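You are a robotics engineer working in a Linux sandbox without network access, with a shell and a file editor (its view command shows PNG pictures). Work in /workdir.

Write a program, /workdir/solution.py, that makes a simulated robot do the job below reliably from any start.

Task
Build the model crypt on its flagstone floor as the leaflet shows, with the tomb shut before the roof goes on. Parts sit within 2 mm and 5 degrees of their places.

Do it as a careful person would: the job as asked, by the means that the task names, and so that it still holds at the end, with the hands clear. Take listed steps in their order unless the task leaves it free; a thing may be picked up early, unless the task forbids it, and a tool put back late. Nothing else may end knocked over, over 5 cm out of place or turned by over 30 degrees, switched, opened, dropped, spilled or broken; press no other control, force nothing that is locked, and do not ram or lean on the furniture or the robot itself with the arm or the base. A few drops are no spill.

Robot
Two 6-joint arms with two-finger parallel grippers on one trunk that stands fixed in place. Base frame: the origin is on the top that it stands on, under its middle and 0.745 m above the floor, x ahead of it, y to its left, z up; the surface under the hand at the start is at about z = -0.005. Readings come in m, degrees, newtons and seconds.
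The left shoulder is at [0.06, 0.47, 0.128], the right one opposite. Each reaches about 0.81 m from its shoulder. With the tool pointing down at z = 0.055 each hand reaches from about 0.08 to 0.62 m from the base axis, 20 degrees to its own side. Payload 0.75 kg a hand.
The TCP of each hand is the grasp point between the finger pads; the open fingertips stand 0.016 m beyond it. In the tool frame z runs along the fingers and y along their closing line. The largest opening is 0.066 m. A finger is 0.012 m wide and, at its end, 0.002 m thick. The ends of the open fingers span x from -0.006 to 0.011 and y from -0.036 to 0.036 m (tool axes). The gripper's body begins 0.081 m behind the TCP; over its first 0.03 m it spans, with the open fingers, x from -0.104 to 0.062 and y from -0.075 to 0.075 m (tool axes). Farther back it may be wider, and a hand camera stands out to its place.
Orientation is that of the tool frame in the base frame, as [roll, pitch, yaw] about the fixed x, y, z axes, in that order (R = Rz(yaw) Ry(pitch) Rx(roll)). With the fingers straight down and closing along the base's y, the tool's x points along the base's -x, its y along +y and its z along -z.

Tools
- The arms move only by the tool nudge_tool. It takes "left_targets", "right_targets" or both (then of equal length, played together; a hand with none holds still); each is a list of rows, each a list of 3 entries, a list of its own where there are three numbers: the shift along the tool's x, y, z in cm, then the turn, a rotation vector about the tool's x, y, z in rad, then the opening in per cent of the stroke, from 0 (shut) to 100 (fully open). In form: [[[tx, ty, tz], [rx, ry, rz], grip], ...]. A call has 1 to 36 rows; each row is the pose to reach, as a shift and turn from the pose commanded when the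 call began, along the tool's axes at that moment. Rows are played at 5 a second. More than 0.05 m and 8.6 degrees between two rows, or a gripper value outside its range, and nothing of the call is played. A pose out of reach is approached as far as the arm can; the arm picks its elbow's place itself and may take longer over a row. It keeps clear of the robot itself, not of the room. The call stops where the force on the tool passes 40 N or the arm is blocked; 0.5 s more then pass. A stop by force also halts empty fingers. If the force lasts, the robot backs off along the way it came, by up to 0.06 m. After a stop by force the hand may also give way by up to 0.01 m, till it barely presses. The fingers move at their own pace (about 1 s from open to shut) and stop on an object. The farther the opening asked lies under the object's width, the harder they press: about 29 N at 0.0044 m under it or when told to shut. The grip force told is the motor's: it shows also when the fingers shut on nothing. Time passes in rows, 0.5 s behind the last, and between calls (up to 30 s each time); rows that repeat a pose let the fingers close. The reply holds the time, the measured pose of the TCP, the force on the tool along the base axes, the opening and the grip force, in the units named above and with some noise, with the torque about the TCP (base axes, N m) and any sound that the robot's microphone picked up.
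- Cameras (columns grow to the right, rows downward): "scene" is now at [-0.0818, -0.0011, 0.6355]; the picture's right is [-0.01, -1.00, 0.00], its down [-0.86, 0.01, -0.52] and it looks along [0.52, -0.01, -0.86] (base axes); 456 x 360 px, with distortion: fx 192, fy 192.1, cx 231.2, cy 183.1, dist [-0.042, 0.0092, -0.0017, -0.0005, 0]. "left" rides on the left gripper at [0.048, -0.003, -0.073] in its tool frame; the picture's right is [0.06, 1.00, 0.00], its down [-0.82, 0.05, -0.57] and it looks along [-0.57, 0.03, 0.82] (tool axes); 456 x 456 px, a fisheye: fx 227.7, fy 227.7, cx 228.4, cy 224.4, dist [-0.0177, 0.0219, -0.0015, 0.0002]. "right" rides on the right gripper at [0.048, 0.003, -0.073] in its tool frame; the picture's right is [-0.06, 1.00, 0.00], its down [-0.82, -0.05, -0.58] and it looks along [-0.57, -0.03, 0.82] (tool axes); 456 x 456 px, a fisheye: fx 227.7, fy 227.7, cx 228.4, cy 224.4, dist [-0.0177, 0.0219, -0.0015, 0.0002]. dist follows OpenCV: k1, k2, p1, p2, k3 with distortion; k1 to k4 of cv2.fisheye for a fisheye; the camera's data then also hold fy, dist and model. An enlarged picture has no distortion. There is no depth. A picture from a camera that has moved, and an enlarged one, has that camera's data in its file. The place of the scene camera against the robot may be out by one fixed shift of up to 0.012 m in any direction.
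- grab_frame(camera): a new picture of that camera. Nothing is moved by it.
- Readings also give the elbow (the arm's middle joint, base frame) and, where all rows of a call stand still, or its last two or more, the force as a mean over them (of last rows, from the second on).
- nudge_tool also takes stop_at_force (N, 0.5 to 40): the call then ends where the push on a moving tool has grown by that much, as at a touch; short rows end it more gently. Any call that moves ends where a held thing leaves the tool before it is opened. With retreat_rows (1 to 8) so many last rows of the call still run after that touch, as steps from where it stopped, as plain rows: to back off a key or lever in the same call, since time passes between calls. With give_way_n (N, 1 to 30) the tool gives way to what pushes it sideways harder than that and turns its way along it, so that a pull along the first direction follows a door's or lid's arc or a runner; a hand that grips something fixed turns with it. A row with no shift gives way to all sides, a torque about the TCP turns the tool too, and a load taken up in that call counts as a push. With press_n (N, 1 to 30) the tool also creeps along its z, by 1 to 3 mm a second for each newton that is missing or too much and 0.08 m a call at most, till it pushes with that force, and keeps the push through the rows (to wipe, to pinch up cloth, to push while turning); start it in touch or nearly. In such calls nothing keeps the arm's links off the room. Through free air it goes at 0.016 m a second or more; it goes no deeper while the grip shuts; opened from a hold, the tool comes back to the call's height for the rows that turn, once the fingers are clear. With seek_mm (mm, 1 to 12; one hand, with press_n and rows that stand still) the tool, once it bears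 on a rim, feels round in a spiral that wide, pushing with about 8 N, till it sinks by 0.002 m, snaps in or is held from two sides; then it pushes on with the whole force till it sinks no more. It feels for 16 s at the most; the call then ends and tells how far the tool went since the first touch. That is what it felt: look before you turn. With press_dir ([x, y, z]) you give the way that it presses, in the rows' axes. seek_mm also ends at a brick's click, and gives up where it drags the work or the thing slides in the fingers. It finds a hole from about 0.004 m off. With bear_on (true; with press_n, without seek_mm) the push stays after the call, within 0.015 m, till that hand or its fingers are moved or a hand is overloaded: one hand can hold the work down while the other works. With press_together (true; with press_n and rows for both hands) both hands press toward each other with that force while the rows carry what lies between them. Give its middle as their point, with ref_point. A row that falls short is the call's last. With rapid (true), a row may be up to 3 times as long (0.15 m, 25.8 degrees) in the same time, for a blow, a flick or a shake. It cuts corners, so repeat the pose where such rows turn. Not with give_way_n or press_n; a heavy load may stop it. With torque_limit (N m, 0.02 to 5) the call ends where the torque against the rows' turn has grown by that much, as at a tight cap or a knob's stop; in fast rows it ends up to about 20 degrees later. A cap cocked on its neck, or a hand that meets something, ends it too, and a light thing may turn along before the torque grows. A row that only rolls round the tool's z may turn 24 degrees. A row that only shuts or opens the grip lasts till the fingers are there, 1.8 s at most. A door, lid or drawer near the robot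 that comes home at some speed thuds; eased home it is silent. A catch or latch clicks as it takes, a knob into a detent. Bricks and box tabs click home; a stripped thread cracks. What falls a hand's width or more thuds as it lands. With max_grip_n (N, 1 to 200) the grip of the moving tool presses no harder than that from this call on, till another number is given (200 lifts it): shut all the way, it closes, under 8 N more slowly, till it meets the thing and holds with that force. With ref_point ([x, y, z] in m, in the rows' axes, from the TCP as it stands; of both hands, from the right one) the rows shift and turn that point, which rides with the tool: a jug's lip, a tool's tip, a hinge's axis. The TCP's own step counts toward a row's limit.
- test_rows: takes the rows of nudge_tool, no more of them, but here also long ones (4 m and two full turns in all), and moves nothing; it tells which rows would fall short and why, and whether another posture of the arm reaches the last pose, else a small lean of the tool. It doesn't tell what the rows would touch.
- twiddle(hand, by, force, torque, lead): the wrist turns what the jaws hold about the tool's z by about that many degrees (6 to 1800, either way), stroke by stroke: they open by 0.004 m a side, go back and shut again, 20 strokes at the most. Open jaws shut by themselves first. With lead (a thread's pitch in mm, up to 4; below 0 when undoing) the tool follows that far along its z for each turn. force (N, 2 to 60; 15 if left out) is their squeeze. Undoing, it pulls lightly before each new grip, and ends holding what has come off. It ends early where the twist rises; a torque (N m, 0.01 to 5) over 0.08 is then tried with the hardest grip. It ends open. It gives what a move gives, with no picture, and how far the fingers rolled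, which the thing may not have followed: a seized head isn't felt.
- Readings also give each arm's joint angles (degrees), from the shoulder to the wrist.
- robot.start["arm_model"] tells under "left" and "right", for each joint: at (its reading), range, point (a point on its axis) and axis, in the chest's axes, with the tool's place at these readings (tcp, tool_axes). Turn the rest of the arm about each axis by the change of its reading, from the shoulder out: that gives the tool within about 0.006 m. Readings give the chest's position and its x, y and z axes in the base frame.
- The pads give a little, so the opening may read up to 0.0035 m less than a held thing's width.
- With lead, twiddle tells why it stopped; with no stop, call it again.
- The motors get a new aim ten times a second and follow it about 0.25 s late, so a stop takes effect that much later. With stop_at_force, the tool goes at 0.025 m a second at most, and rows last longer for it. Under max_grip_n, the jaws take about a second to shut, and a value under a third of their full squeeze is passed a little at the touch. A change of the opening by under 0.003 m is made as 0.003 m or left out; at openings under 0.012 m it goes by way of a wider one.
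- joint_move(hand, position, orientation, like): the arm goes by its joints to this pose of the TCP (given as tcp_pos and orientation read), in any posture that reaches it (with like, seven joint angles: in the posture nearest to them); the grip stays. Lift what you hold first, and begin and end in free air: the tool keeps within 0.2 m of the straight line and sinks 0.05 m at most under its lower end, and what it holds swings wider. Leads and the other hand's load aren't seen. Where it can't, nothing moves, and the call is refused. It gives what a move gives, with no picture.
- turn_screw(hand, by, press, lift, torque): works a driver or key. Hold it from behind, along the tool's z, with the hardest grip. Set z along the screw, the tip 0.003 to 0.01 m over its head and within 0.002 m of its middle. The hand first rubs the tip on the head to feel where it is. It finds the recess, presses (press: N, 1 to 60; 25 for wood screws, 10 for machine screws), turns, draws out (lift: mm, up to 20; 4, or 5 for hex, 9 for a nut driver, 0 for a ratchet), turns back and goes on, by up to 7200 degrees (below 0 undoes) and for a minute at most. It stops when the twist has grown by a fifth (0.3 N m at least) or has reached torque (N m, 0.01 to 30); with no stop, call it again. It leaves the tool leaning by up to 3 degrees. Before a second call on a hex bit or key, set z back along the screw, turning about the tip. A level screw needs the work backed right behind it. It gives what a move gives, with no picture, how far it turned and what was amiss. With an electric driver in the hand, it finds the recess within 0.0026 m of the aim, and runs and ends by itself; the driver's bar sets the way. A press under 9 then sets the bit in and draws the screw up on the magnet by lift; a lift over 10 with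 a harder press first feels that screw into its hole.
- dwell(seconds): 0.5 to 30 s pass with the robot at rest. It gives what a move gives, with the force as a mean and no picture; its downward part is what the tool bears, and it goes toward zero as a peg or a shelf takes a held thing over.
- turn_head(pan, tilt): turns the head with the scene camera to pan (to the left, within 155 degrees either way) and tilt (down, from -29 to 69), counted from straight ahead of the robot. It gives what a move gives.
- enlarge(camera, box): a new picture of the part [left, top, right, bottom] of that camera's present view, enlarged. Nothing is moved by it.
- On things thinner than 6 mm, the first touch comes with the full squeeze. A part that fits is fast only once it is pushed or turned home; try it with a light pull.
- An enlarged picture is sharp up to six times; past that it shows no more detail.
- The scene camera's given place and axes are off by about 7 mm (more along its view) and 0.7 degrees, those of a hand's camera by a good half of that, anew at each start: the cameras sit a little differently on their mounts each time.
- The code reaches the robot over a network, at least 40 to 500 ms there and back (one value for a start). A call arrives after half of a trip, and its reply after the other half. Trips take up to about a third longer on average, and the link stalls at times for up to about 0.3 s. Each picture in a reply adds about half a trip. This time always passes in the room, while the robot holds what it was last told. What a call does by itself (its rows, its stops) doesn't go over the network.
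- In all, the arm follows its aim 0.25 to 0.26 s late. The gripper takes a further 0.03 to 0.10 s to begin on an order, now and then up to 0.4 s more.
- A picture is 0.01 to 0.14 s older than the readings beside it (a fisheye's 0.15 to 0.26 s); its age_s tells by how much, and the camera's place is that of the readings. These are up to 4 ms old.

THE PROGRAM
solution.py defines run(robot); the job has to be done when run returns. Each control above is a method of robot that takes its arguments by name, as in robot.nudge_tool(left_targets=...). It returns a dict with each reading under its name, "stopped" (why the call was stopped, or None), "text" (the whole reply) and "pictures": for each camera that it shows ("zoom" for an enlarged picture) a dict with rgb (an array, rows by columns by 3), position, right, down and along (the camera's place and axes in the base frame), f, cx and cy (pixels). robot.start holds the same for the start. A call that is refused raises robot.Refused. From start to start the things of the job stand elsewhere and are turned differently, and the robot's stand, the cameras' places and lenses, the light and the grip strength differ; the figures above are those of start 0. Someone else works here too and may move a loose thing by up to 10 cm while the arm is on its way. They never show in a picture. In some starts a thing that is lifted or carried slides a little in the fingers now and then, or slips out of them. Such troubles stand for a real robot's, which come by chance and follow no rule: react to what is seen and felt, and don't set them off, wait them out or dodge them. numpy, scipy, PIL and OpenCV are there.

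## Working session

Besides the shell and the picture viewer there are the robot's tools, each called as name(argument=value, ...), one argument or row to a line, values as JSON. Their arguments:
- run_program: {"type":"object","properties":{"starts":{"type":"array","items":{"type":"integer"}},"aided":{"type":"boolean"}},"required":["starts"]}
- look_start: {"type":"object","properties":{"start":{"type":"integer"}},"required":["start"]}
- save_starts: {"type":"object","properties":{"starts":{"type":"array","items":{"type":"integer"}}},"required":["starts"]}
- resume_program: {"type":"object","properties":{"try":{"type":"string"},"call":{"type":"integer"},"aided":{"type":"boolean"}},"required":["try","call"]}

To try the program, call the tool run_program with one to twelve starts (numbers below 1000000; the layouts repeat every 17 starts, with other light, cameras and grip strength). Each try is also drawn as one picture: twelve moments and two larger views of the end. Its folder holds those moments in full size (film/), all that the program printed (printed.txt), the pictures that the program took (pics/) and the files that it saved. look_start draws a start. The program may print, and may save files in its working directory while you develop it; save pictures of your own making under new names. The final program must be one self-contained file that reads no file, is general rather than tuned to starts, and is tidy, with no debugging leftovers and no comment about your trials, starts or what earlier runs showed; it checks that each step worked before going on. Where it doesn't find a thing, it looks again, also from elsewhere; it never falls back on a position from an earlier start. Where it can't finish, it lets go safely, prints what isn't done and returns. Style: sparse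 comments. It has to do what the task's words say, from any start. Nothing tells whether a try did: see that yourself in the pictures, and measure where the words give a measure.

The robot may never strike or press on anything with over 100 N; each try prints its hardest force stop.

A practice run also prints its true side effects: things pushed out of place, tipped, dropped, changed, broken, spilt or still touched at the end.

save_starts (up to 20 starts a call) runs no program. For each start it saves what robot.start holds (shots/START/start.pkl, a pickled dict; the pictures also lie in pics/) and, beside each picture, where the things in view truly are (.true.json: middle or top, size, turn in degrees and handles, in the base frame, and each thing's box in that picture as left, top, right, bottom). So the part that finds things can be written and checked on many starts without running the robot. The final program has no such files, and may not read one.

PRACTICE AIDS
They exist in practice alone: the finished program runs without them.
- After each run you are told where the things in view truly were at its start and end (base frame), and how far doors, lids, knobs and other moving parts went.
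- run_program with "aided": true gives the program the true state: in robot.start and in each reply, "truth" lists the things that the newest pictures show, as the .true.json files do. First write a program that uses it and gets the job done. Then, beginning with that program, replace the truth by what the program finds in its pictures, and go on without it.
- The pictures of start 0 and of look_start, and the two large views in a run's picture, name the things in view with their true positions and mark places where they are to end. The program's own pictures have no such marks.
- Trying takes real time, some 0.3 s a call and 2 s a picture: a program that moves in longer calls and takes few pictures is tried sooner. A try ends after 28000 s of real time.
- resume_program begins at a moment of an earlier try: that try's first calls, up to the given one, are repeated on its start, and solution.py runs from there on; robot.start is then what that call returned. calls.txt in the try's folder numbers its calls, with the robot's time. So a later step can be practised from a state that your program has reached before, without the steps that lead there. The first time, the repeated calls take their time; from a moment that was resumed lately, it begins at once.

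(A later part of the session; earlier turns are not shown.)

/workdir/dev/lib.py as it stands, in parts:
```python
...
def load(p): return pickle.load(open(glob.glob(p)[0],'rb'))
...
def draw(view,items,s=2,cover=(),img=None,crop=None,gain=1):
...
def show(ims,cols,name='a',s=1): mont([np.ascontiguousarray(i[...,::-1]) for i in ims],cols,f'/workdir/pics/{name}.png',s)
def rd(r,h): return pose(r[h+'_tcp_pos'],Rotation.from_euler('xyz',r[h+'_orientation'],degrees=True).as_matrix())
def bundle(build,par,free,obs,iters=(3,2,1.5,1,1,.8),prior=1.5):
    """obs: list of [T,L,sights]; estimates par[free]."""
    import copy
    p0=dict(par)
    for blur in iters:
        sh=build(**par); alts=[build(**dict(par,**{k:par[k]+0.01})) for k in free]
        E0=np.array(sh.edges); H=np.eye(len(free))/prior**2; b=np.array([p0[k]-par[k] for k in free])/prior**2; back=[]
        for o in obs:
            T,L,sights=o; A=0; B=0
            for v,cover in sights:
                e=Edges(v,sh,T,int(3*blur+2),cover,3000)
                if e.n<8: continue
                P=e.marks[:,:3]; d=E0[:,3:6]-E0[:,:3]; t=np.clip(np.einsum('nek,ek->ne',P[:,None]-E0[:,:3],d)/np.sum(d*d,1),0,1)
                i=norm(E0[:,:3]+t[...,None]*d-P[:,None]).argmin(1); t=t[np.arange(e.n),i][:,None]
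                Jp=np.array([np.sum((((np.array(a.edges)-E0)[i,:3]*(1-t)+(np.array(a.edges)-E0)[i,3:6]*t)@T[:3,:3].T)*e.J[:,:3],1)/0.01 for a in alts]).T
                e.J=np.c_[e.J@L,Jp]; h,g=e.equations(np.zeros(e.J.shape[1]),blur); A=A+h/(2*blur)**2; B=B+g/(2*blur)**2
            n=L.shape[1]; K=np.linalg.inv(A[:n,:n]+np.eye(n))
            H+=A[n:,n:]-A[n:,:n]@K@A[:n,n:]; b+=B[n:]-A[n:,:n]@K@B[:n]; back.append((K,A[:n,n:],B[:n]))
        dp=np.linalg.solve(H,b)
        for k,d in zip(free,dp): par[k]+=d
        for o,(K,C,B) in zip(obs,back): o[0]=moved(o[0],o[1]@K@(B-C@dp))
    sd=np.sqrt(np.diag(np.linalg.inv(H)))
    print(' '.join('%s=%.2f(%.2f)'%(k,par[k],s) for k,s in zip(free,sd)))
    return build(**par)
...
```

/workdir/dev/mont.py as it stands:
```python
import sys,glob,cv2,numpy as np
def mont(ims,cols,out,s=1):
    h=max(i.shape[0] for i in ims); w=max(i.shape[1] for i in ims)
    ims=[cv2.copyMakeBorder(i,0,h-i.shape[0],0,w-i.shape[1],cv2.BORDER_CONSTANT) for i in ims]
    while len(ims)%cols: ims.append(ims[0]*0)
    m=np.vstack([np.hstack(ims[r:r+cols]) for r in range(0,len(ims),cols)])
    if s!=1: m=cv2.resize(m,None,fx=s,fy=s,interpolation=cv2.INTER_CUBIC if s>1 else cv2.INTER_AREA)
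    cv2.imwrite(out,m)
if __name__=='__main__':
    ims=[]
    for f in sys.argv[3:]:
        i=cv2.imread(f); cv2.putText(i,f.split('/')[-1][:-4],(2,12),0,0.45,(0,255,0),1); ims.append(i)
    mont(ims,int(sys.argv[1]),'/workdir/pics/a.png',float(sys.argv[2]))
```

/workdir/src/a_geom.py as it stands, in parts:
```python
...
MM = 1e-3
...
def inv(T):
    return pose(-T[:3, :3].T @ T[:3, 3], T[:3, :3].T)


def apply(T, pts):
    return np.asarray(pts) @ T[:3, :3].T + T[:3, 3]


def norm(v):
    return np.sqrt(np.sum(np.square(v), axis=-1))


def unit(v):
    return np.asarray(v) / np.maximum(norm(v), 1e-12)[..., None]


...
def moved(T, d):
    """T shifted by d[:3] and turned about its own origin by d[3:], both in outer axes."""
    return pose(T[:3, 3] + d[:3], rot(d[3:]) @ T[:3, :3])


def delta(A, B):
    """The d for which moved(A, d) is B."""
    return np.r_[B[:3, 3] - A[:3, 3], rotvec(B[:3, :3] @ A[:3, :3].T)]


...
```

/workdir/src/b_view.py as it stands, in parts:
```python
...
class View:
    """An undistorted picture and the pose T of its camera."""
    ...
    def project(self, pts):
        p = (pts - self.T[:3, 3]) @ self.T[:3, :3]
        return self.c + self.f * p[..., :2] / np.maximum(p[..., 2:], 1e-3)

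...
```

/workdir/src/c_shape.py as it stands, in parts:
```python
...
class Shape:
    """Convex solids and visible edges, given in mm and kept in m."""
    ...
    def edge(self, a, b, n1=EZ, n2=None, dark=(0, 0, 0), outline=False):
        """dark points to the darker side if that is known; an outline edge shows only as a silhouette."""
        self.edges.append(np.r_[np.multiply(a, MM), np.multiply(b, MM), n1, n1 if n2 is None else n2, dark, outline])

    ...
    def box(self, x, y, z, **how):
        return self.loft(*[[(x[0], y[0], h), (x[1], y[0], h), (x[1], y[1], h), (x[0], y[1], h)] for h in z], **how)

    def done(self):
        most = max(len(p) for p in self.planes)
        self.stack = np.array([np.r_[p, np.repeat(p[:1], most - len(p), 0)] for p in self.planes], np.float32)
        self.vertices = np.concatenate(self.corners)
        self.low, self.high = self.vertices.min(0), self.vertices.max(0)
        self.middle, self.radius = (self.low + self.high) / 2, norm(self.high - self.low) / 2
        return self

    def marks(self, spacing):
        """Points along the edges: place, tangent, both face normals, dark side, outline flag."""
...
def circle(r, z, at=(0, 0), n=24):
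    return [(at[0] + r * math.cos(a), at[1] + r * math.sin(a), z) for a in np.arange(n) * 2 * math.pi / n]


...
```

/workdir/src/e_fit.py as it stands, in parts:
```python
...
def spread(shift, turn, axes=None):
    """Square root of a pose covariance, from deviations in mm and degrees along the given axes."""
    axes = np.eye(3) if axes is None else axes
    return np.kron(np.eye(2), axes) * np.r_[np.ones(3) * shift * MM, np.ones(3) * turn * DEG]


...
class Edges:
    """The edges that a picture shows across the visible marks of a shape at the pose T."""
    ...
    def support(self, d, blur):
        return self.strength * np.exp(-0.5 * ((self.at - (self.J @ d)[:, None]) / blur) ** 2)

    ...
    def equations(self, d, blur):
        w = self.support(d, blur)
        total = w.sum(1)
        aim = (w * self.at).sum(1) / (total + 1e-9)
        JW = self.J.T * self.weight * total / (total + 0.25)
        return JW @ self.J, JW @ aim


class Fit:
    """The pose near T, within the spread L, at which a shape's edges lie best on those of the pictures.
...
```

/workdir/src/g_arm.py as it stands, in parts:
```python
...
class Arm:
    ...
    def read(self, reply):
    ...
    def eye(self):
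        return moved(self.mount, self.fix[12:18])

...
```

View /workdir/pics/a.png

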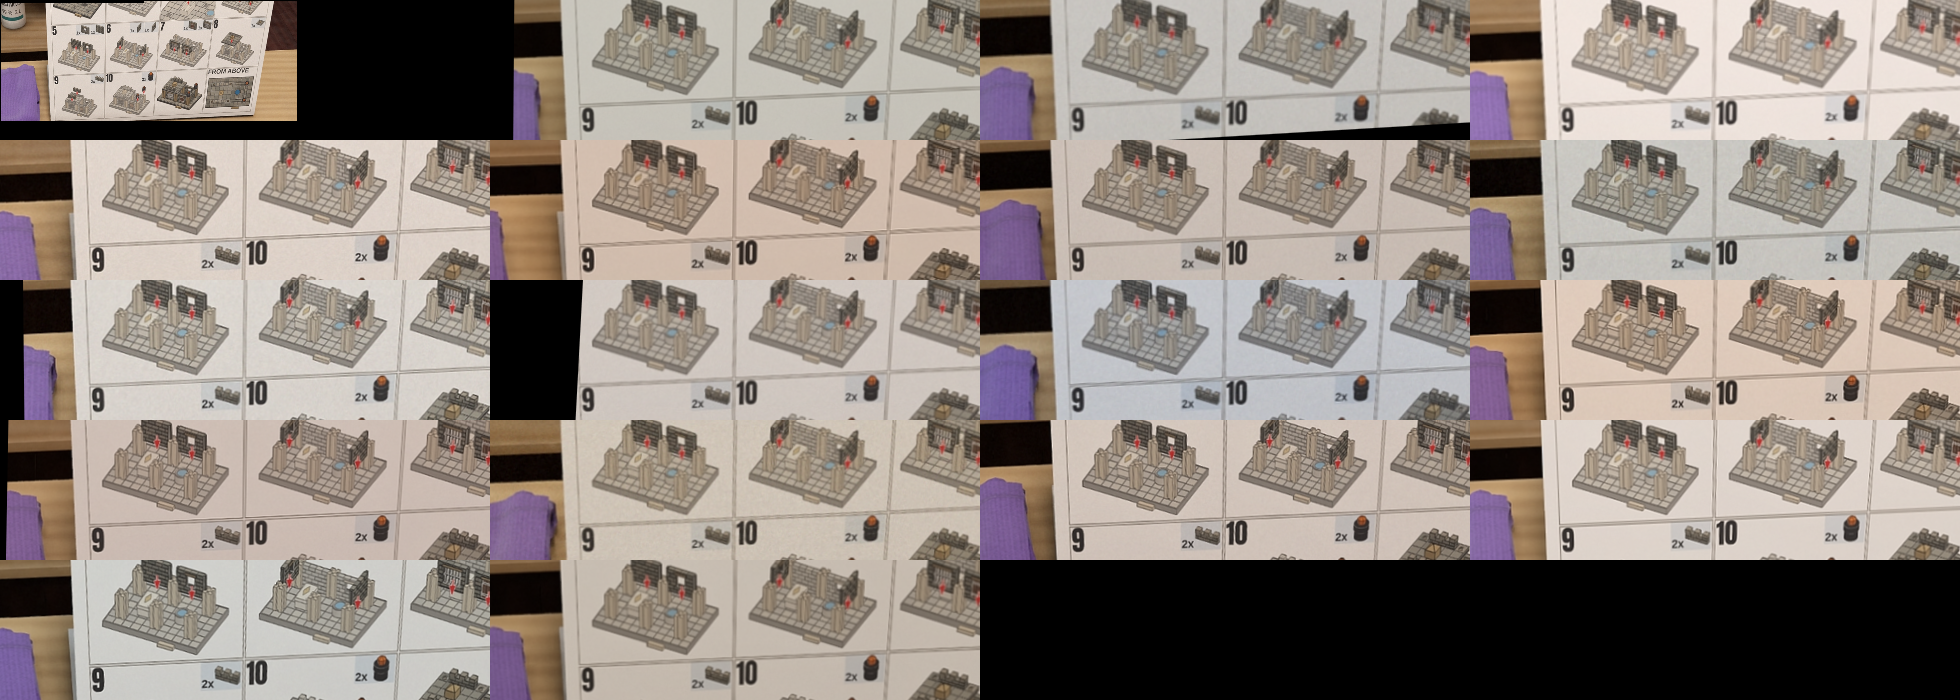

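```bash
cd /workdir/dev && rm -f ../pics/a.png; cat > t1.py <<'EOF'
from lib import *
ims=[]
for k in (30,27):
  d=load(f'../runs/008_start{k}/o.pkl')
  for h,r,p in (d['fing'][:4] if k==30 else d['fing'][4:]):
    v=View(p); T=rd(r,h); im=np.clip((v.rgb/255.)**0.6*255,0,255).astype(np.uint8); w=r[h+'_gripper_width']
    print(h,w,v.f,v.c,(inv(T)@v.T)[:3,3]/MM)
    for y in (-w/2,w/2):
        for x,z in ((0,0),(0,.016),(.01,.016),(0,-.02)):
            u=v.project(apply(T,[x,y,z])); cv2.circle(im,tuple(u.round().astype(int)),2,(255,0,0) if z==0 else (0,255,0),-1)
    ims.append(im)
show(ims,4)
EOF
python3 t1.py
```

```text
left 0.0661 444.4 [229.  213.3] [ 48.05  -2.31 -72.93]
left 0.0399 444.4 [229.  213.3] [ 48.09  -2.43 -72.81]
left 0.0199 444.4 [229.  213.3] [ 48.09  -2.43 -72.81]
left 0.0 444.4 [229.  213.3] [ 48.09  -2.43 -72.81]
right 0.0661 444.4 [229.  213.3] [ 47.84   3.67 -72.53]
right 0.0399 444.4 [229.  213.3] [ 47.72   3.7  -72.43]
right 0.0199 444.4 [229.  213.3] [ 47.95   3.45 -72.51]
right 0.0 444.4 [229.  213.3] [ 47.55   3.67 -72.47]
```

View /workdir/pics/a.png

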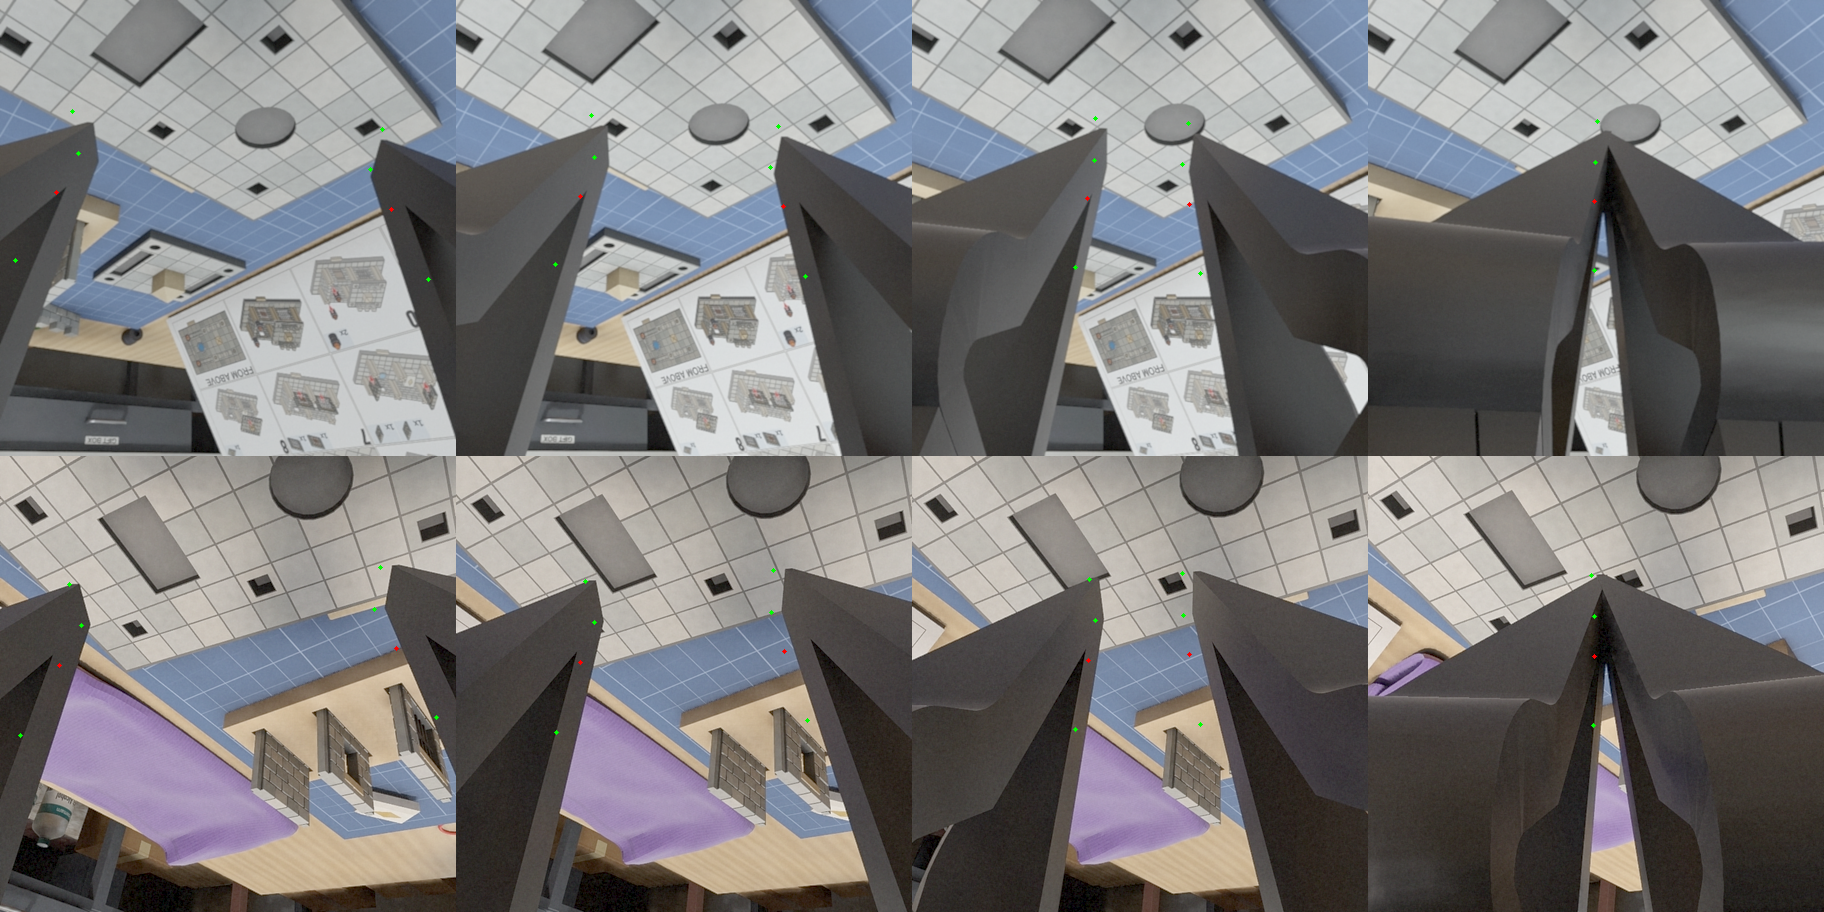

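```bash
cd /workdir/dev && rm -f ../pics/a.png && cat > t1.py <<'EOF'
from lib import *
o=load('../runs/009_start15/o.pkl')
ims=[np.clip((o['V'][i][1]['rgb']/255.)**0.7*255,0,255).astype(np.uint8) for i in (1,5,6,7,8,12,13,14,18,22,26,28)]
show(ims,4)
EOF
python3 t1.py
```

```text
(no output)
```

View /workdir/pics/a.png

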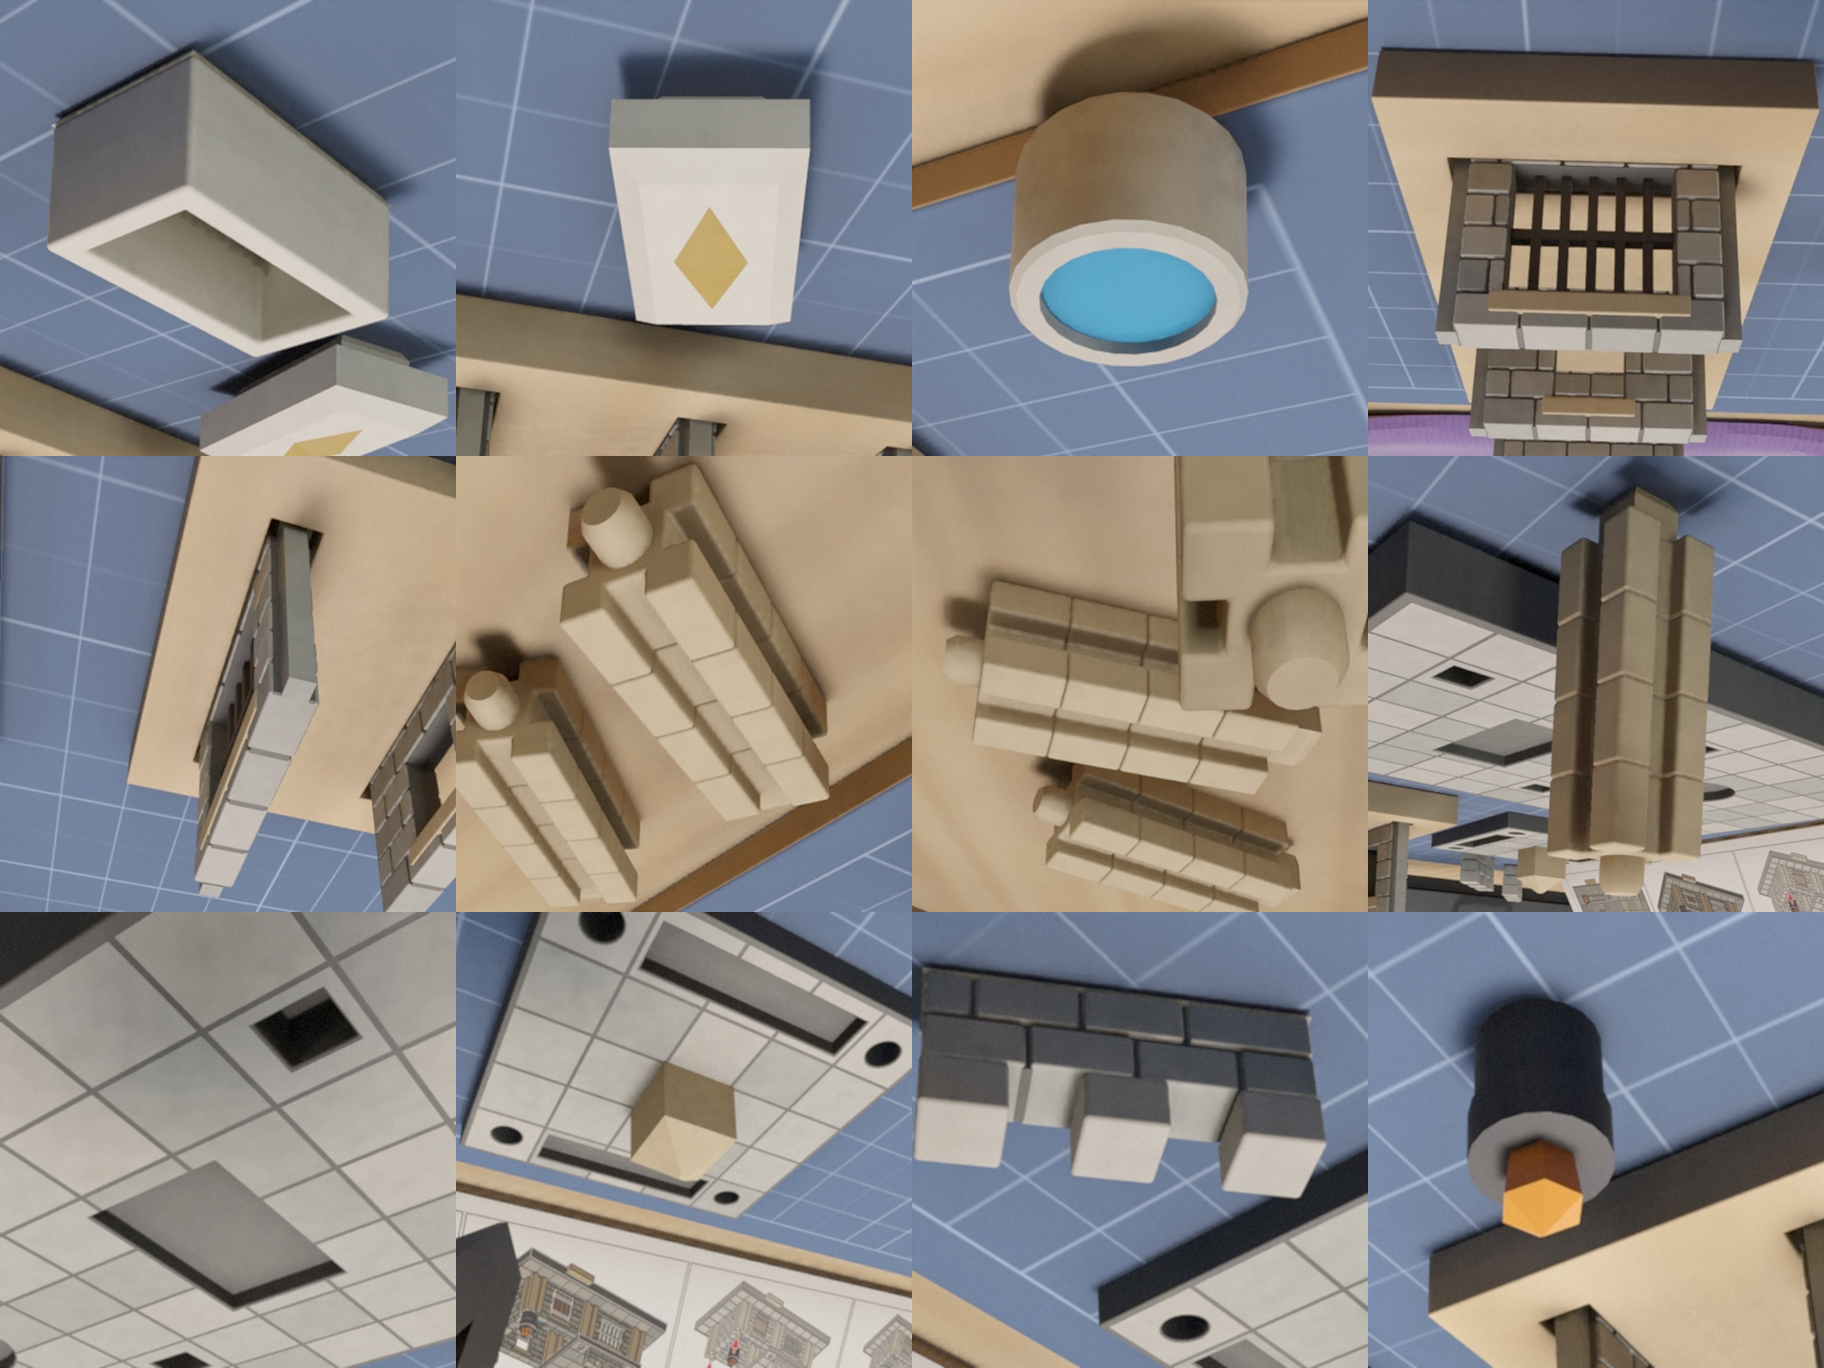

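```bash
cd /workdir/dev && rm -f ../pics/a.png && cat > f1.py <<'EOF'
from lib import *
from scipy.optimize import least_squares
S=[]
for k in (30,31,21,27,20):
  d=load(f'../runs/008_start{k}/o.pkl')
  for j in (0,4):
    vs=[]
    for h,r,p in d['fing'][j:j+3]:
        v=View(p); v.T=inv(rd(r,h))@v.T; v.w=r[h+'_gripper_width']/MM; vs.append(v)
    for v in vs: v.T=vs[0].T
    S.append(vs)
# hand-picked corners in two sets to start from
pts={0:{'A':[((98,161),(370,176)),((608-456,162),(775-456,171)),((1106-912,165),(1189-912,170))],'B':[((94,124),(381,140)),((607-456,126),(782-456,137)),((1106-912,129),(1194-912,135))],'N':[((65,187),(405,206)),((584-456,191),(793-456,203)),((1090-912,195),(1207-912,202))]},
     7:{'A':[((90,626-456),(385,606-456)),((603-456,622-456),(782-456,610-456)),((1103-912,619-456),(1193-912,613-456))],'B':[((80,584-456),(392,565-456)),((595-456,580-456),(786-456,569-456)),((1098-912,578-456),(1194-912,572-456))],'N':[((52,654-456),(426,635-456)),((577-456,650-456),(811-456,638-456)),((1086-912,648-456),(1212-912,642-456))]}}
for s,P in pts.items():
    for n,uv in P.items():
        def res(x): return np.concatenate([v.project(np.array([x[0],x[3]+sg*(v.w/2+x[1]),x[2]])*MM)-u[i] for v,u in zip(S[s],uv) for i,sg in enumerate((-1,1))])
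        r=least_squares(res,np.zeros(4)); print(s,n,r.x,np.abs(r.fun).max())
def fing(w,xa=-.5,za=16,xb=8.5,zb=16,y0=0,t=1.2,xc=-13,yc=1.5,xd=24,yd=1.5,xe=23,ye=18):
    s=Shape().box((0,1),(0,1),(-200,-199),lines=False)
    for g in (-1,1):
        P=lambda x,y,z:(x,g*(w/2+y0+y),z)
        n=unit(np.array([.5,0,-1]))
        s.edge(P(xa,0,za),P(xb,0,zb),n,dark=(0,g,0)); s.edge(P(xa,0,za),P(xc,yc,-30),n,dark=(0,g,0)); s.edge(P(xb,t,zb),P(xe,ye,-20),n,dark=(-1,0,0))
    s.done(); s.middle=np.zeros(3); s.radius=.03; return s
import inspect
par={k:v.default for k,v in list(inspect.signature(fing).parameters.items())[1:]}; free=[k for k in par if k not in('xd','yd','zb')]
L=spread(3,.3); X=[np.zeros(6) for _ in S]; p0=dict(par)
for blur in (12,10,8,6,6,4,4,3,3,2,2,1.5,1,1,.8):
    n=len(free); H=np.zeros((n+6*len(S),)*2); b=np.zeros(len(H)); H[:n,:n]=np.eye(n)/25; b[:n]=[(p0[k]-par[k])/25 for k in free]; sc=[]
    for j,vs in enumerate(S):
        T=moved(np.eye(4),L@X[j]); ix=np.r_[n+6*j+np.arange(6),np.arange(n)]; H[ix[:6],ix[:6]]+=1; b[ix[:6]]-=X[j]
        for v in vs:
            sh=fing(v.w,**par); E0=np.array(sh.edges); e=Edges(v,sh,T,int(3*blur+2),(),3000)
            P=e.marks[:,:3]; d=E0[:,3:6]-E0[:,:3]; t=np.clip(np.einsum('nek,ek->ne',P[:,None]-E0[:,:3],d)/np.sum(d*d,1),0,1)
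            i=norm(E0[:,:3]+t[...,None]*d-P[:,None]).argmin(1); t=t[np.arange(e.n),i][:,None]
            Jp=np.array([np.sum(((D[i,:3]*(1-t)+D[i,3:6]*t)@T[:3,:3].T)*e.J[:,:3],1)/0.01 for D in (np.array(fing(v.w,**dict(par,**{k:par[k]+.01})).edges)-E0 for k in free)]).T
            e.J=np.c_[e.J@L,Jp]; z=np.zeros(e.J.shape[1]); h,g=e.equations(z,blur); H[np.ix_(ix,ix)]+=h/(2*blur)**2; b[ix]+=g/(2*blur)**2; sc.append(e.support(z,1).max(1).mean())
    dx=np.linalg.solve(H,b)
    for k,d in zip(free,dx): par[k]+=d
    for j in range(len(S)): X[j]=X[j]+dx[n+6*j:n+6*j+6]
print({k:round(float(v),2) for k,v in par.items()},np.array(sc)); print(np.array(X)@L.T/U)
show([draw(v,[(fing(v.w,**par),moved(np.eye(4),L@X[j]))],1,gain=1.5) for j in (0,5) for v in S[j]],3)
EOF
python3 f1.py
```

```text
0 A [-4.96  0.31 22.29  2.59] 1.1423921889956716
0 B [ 4.52  0.32 22.22  2.64] 0.8598481319996125
0 N [-1.79  1.99  4.02  2.17] 3.94718040427324
7 A [ 0.12  0.2  16.14  2.23] 2.0852939845158858
7 B [ 9.74  0.38 16.78  2.33] 0.6474062737298709
7 N [ 4.    1.82 -2.21  2.36] 0.7065789585167295
{'xa': -0.05, 'za': 15.93, 'xb': 6.38, 'zb': 16.0, 'y0': -0.0, 't': 17.4, 'xc': -16.46, 'yc': 4.56, 'xd': 24.0, 'yd': 1.5, 'xe': 20.4, 'ye': 27.91} [0.18 0.59 0.13 0.54 0.42 0.41 0.81 0.67 0.51 0.76 0.64 0.56 0.2  0.35 0.27 0.78 0.68 0.56 0.84 0.67 0.6  0.77 0.65 0.6  0.82 0.65 0.53 0.16 0.46 0.08]
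[[-0.47  0.94 -1.9   0.6   0.07  1.48]
 [-3.63  0.85  3.03 -0.45  0.02  0.2 ]
 [-2.22  4.29 -0.11  0.03  0.01  0.27]
 [-0.48  2.33  0.99 -0.08 -0.17  0.19]
 [ 0.29  4.44 -1.75  0.73 -0.2   1.57]
 [-1.37  3.69 -2.63 -0.13 -0.07 -0.01]
 [ 3.08 -1.11 -3.99  0.03 -0.05  0.2 ]
 [ 0.12  2.2  -0.01  0.09  0.27 -0.  ]
 [ 4.22  1.42  1.01  0.22  0.12  0.21]
 [-2.46  0.41  4.21 -0.    0.02 -1.3 ]]
```

View /workdir/pics/a.png

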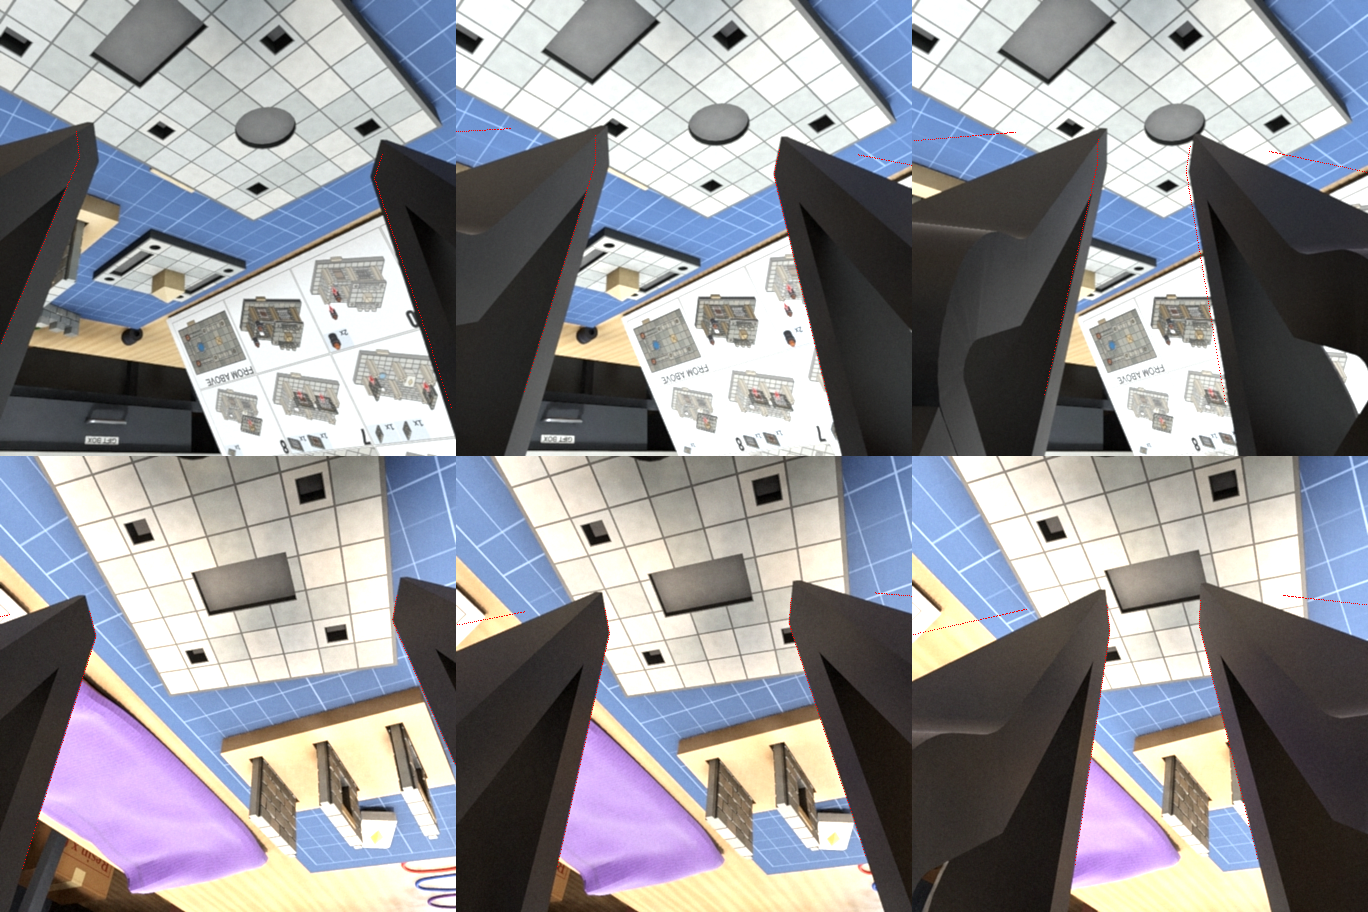

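```bash
cd /workdir/dev && rm -f ../pics/a.png && python3 - <<'EOF'
import re
s=open('f1.py').read()
s=s.replace("def fing(w,xa=-.5,za=16,xb=8.5,zb=16,y0=0,t=1.2,xc=-13,yc=1.5,xd=24,yd=1.5,xe=23,ye=18)","def fing(w,xa=-.5,za=16,xb=9,zb=16,y0=0.3,t=1.2,xc=-16.5,yc=4.5,xd=24,yd=1.5,xe=16,ye=15.5)")
s=s.replace("L=spread(3,.3); X=[np.zeros(6) for _ in S]; p0=dict(par)","""for f in sorted(glob.glob('../runs/01[01]_start*/o.pkl')):
    d=load(f)
    for h in ('left','right'):
        v=View(d['fing'][h]); v.T=inv(rd(d['start'],h))@View(d['start']['pictures'][h]).T; v.w=66; S.append([v])
L=spread(3.5,.3); p0=dict(par); X=[]
for vs in S:
    f=Fit(fing(vs[0].w),np.eye(4),L,[(vs[0],())]); X.append(np.linalg.solve(L,delta(np.eye(4),f.T)))
""").replace("(12,10,8,6,6,4,4,3,3,2,2,1.5,1,1,.8)","(6,6,4,4,3,3,2,2,1.5,1,1,.8)").replace("print(np.array(X)@L.T/U)","Z=np.array(X)@L.T/U; print(Z[::2].mean(0),Z[1::2].mean(0),Z.std(0),np.array([z[:3]@vs[0].T[:3,:3] for z,vs in zip(Z,S)]).std(0))")
open('f1.py','w').write(s)
EOF
python3 f1.py | tail -n +7
```

```text
{'xa': 0.58, 'za': 16.06, 'xb': 10.49, 'zb': 16.0, 'y0': -0.04, 't': 1.83, 'xc': -16.13, 'yc': 4.62, 'xd': 24.0, 'yd': 1.5, 'xe': 17.5, 'ye': 17.97} [0.2  0.5  0.29 0.74 0.7  0.73 0.88 0.86 0.81 0.81 0.84 0.85 0.85 0.87 0.87 0.84 0.88 0.84 0.83 0.83 0.84 0.82 0.84 0.87 0.86 0.83 0.81 0.11 0.45 0.28 0.86 0.7  0.8  0.56 0.85 0.74 0.72 0.55 0.82
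 0.69 0.77 0.81 0.8  0.66 0.88 0.72 0.9  0.73 0.72 0.63 0.81 0.65 0.86 0.75 0.88 0.64 0.75 0.81 0.81 0.61 0.58 0.84 0.72 0.54]
[-0.49  0.1  -0.89  0.11  0.01  0.15] [ 0.6   0.4  -2.24 -0.07 -0.01 -0.01] [3.05 2.23 3.31 0.2  0.2  0.31] [2.22 2.38 3.82]
```

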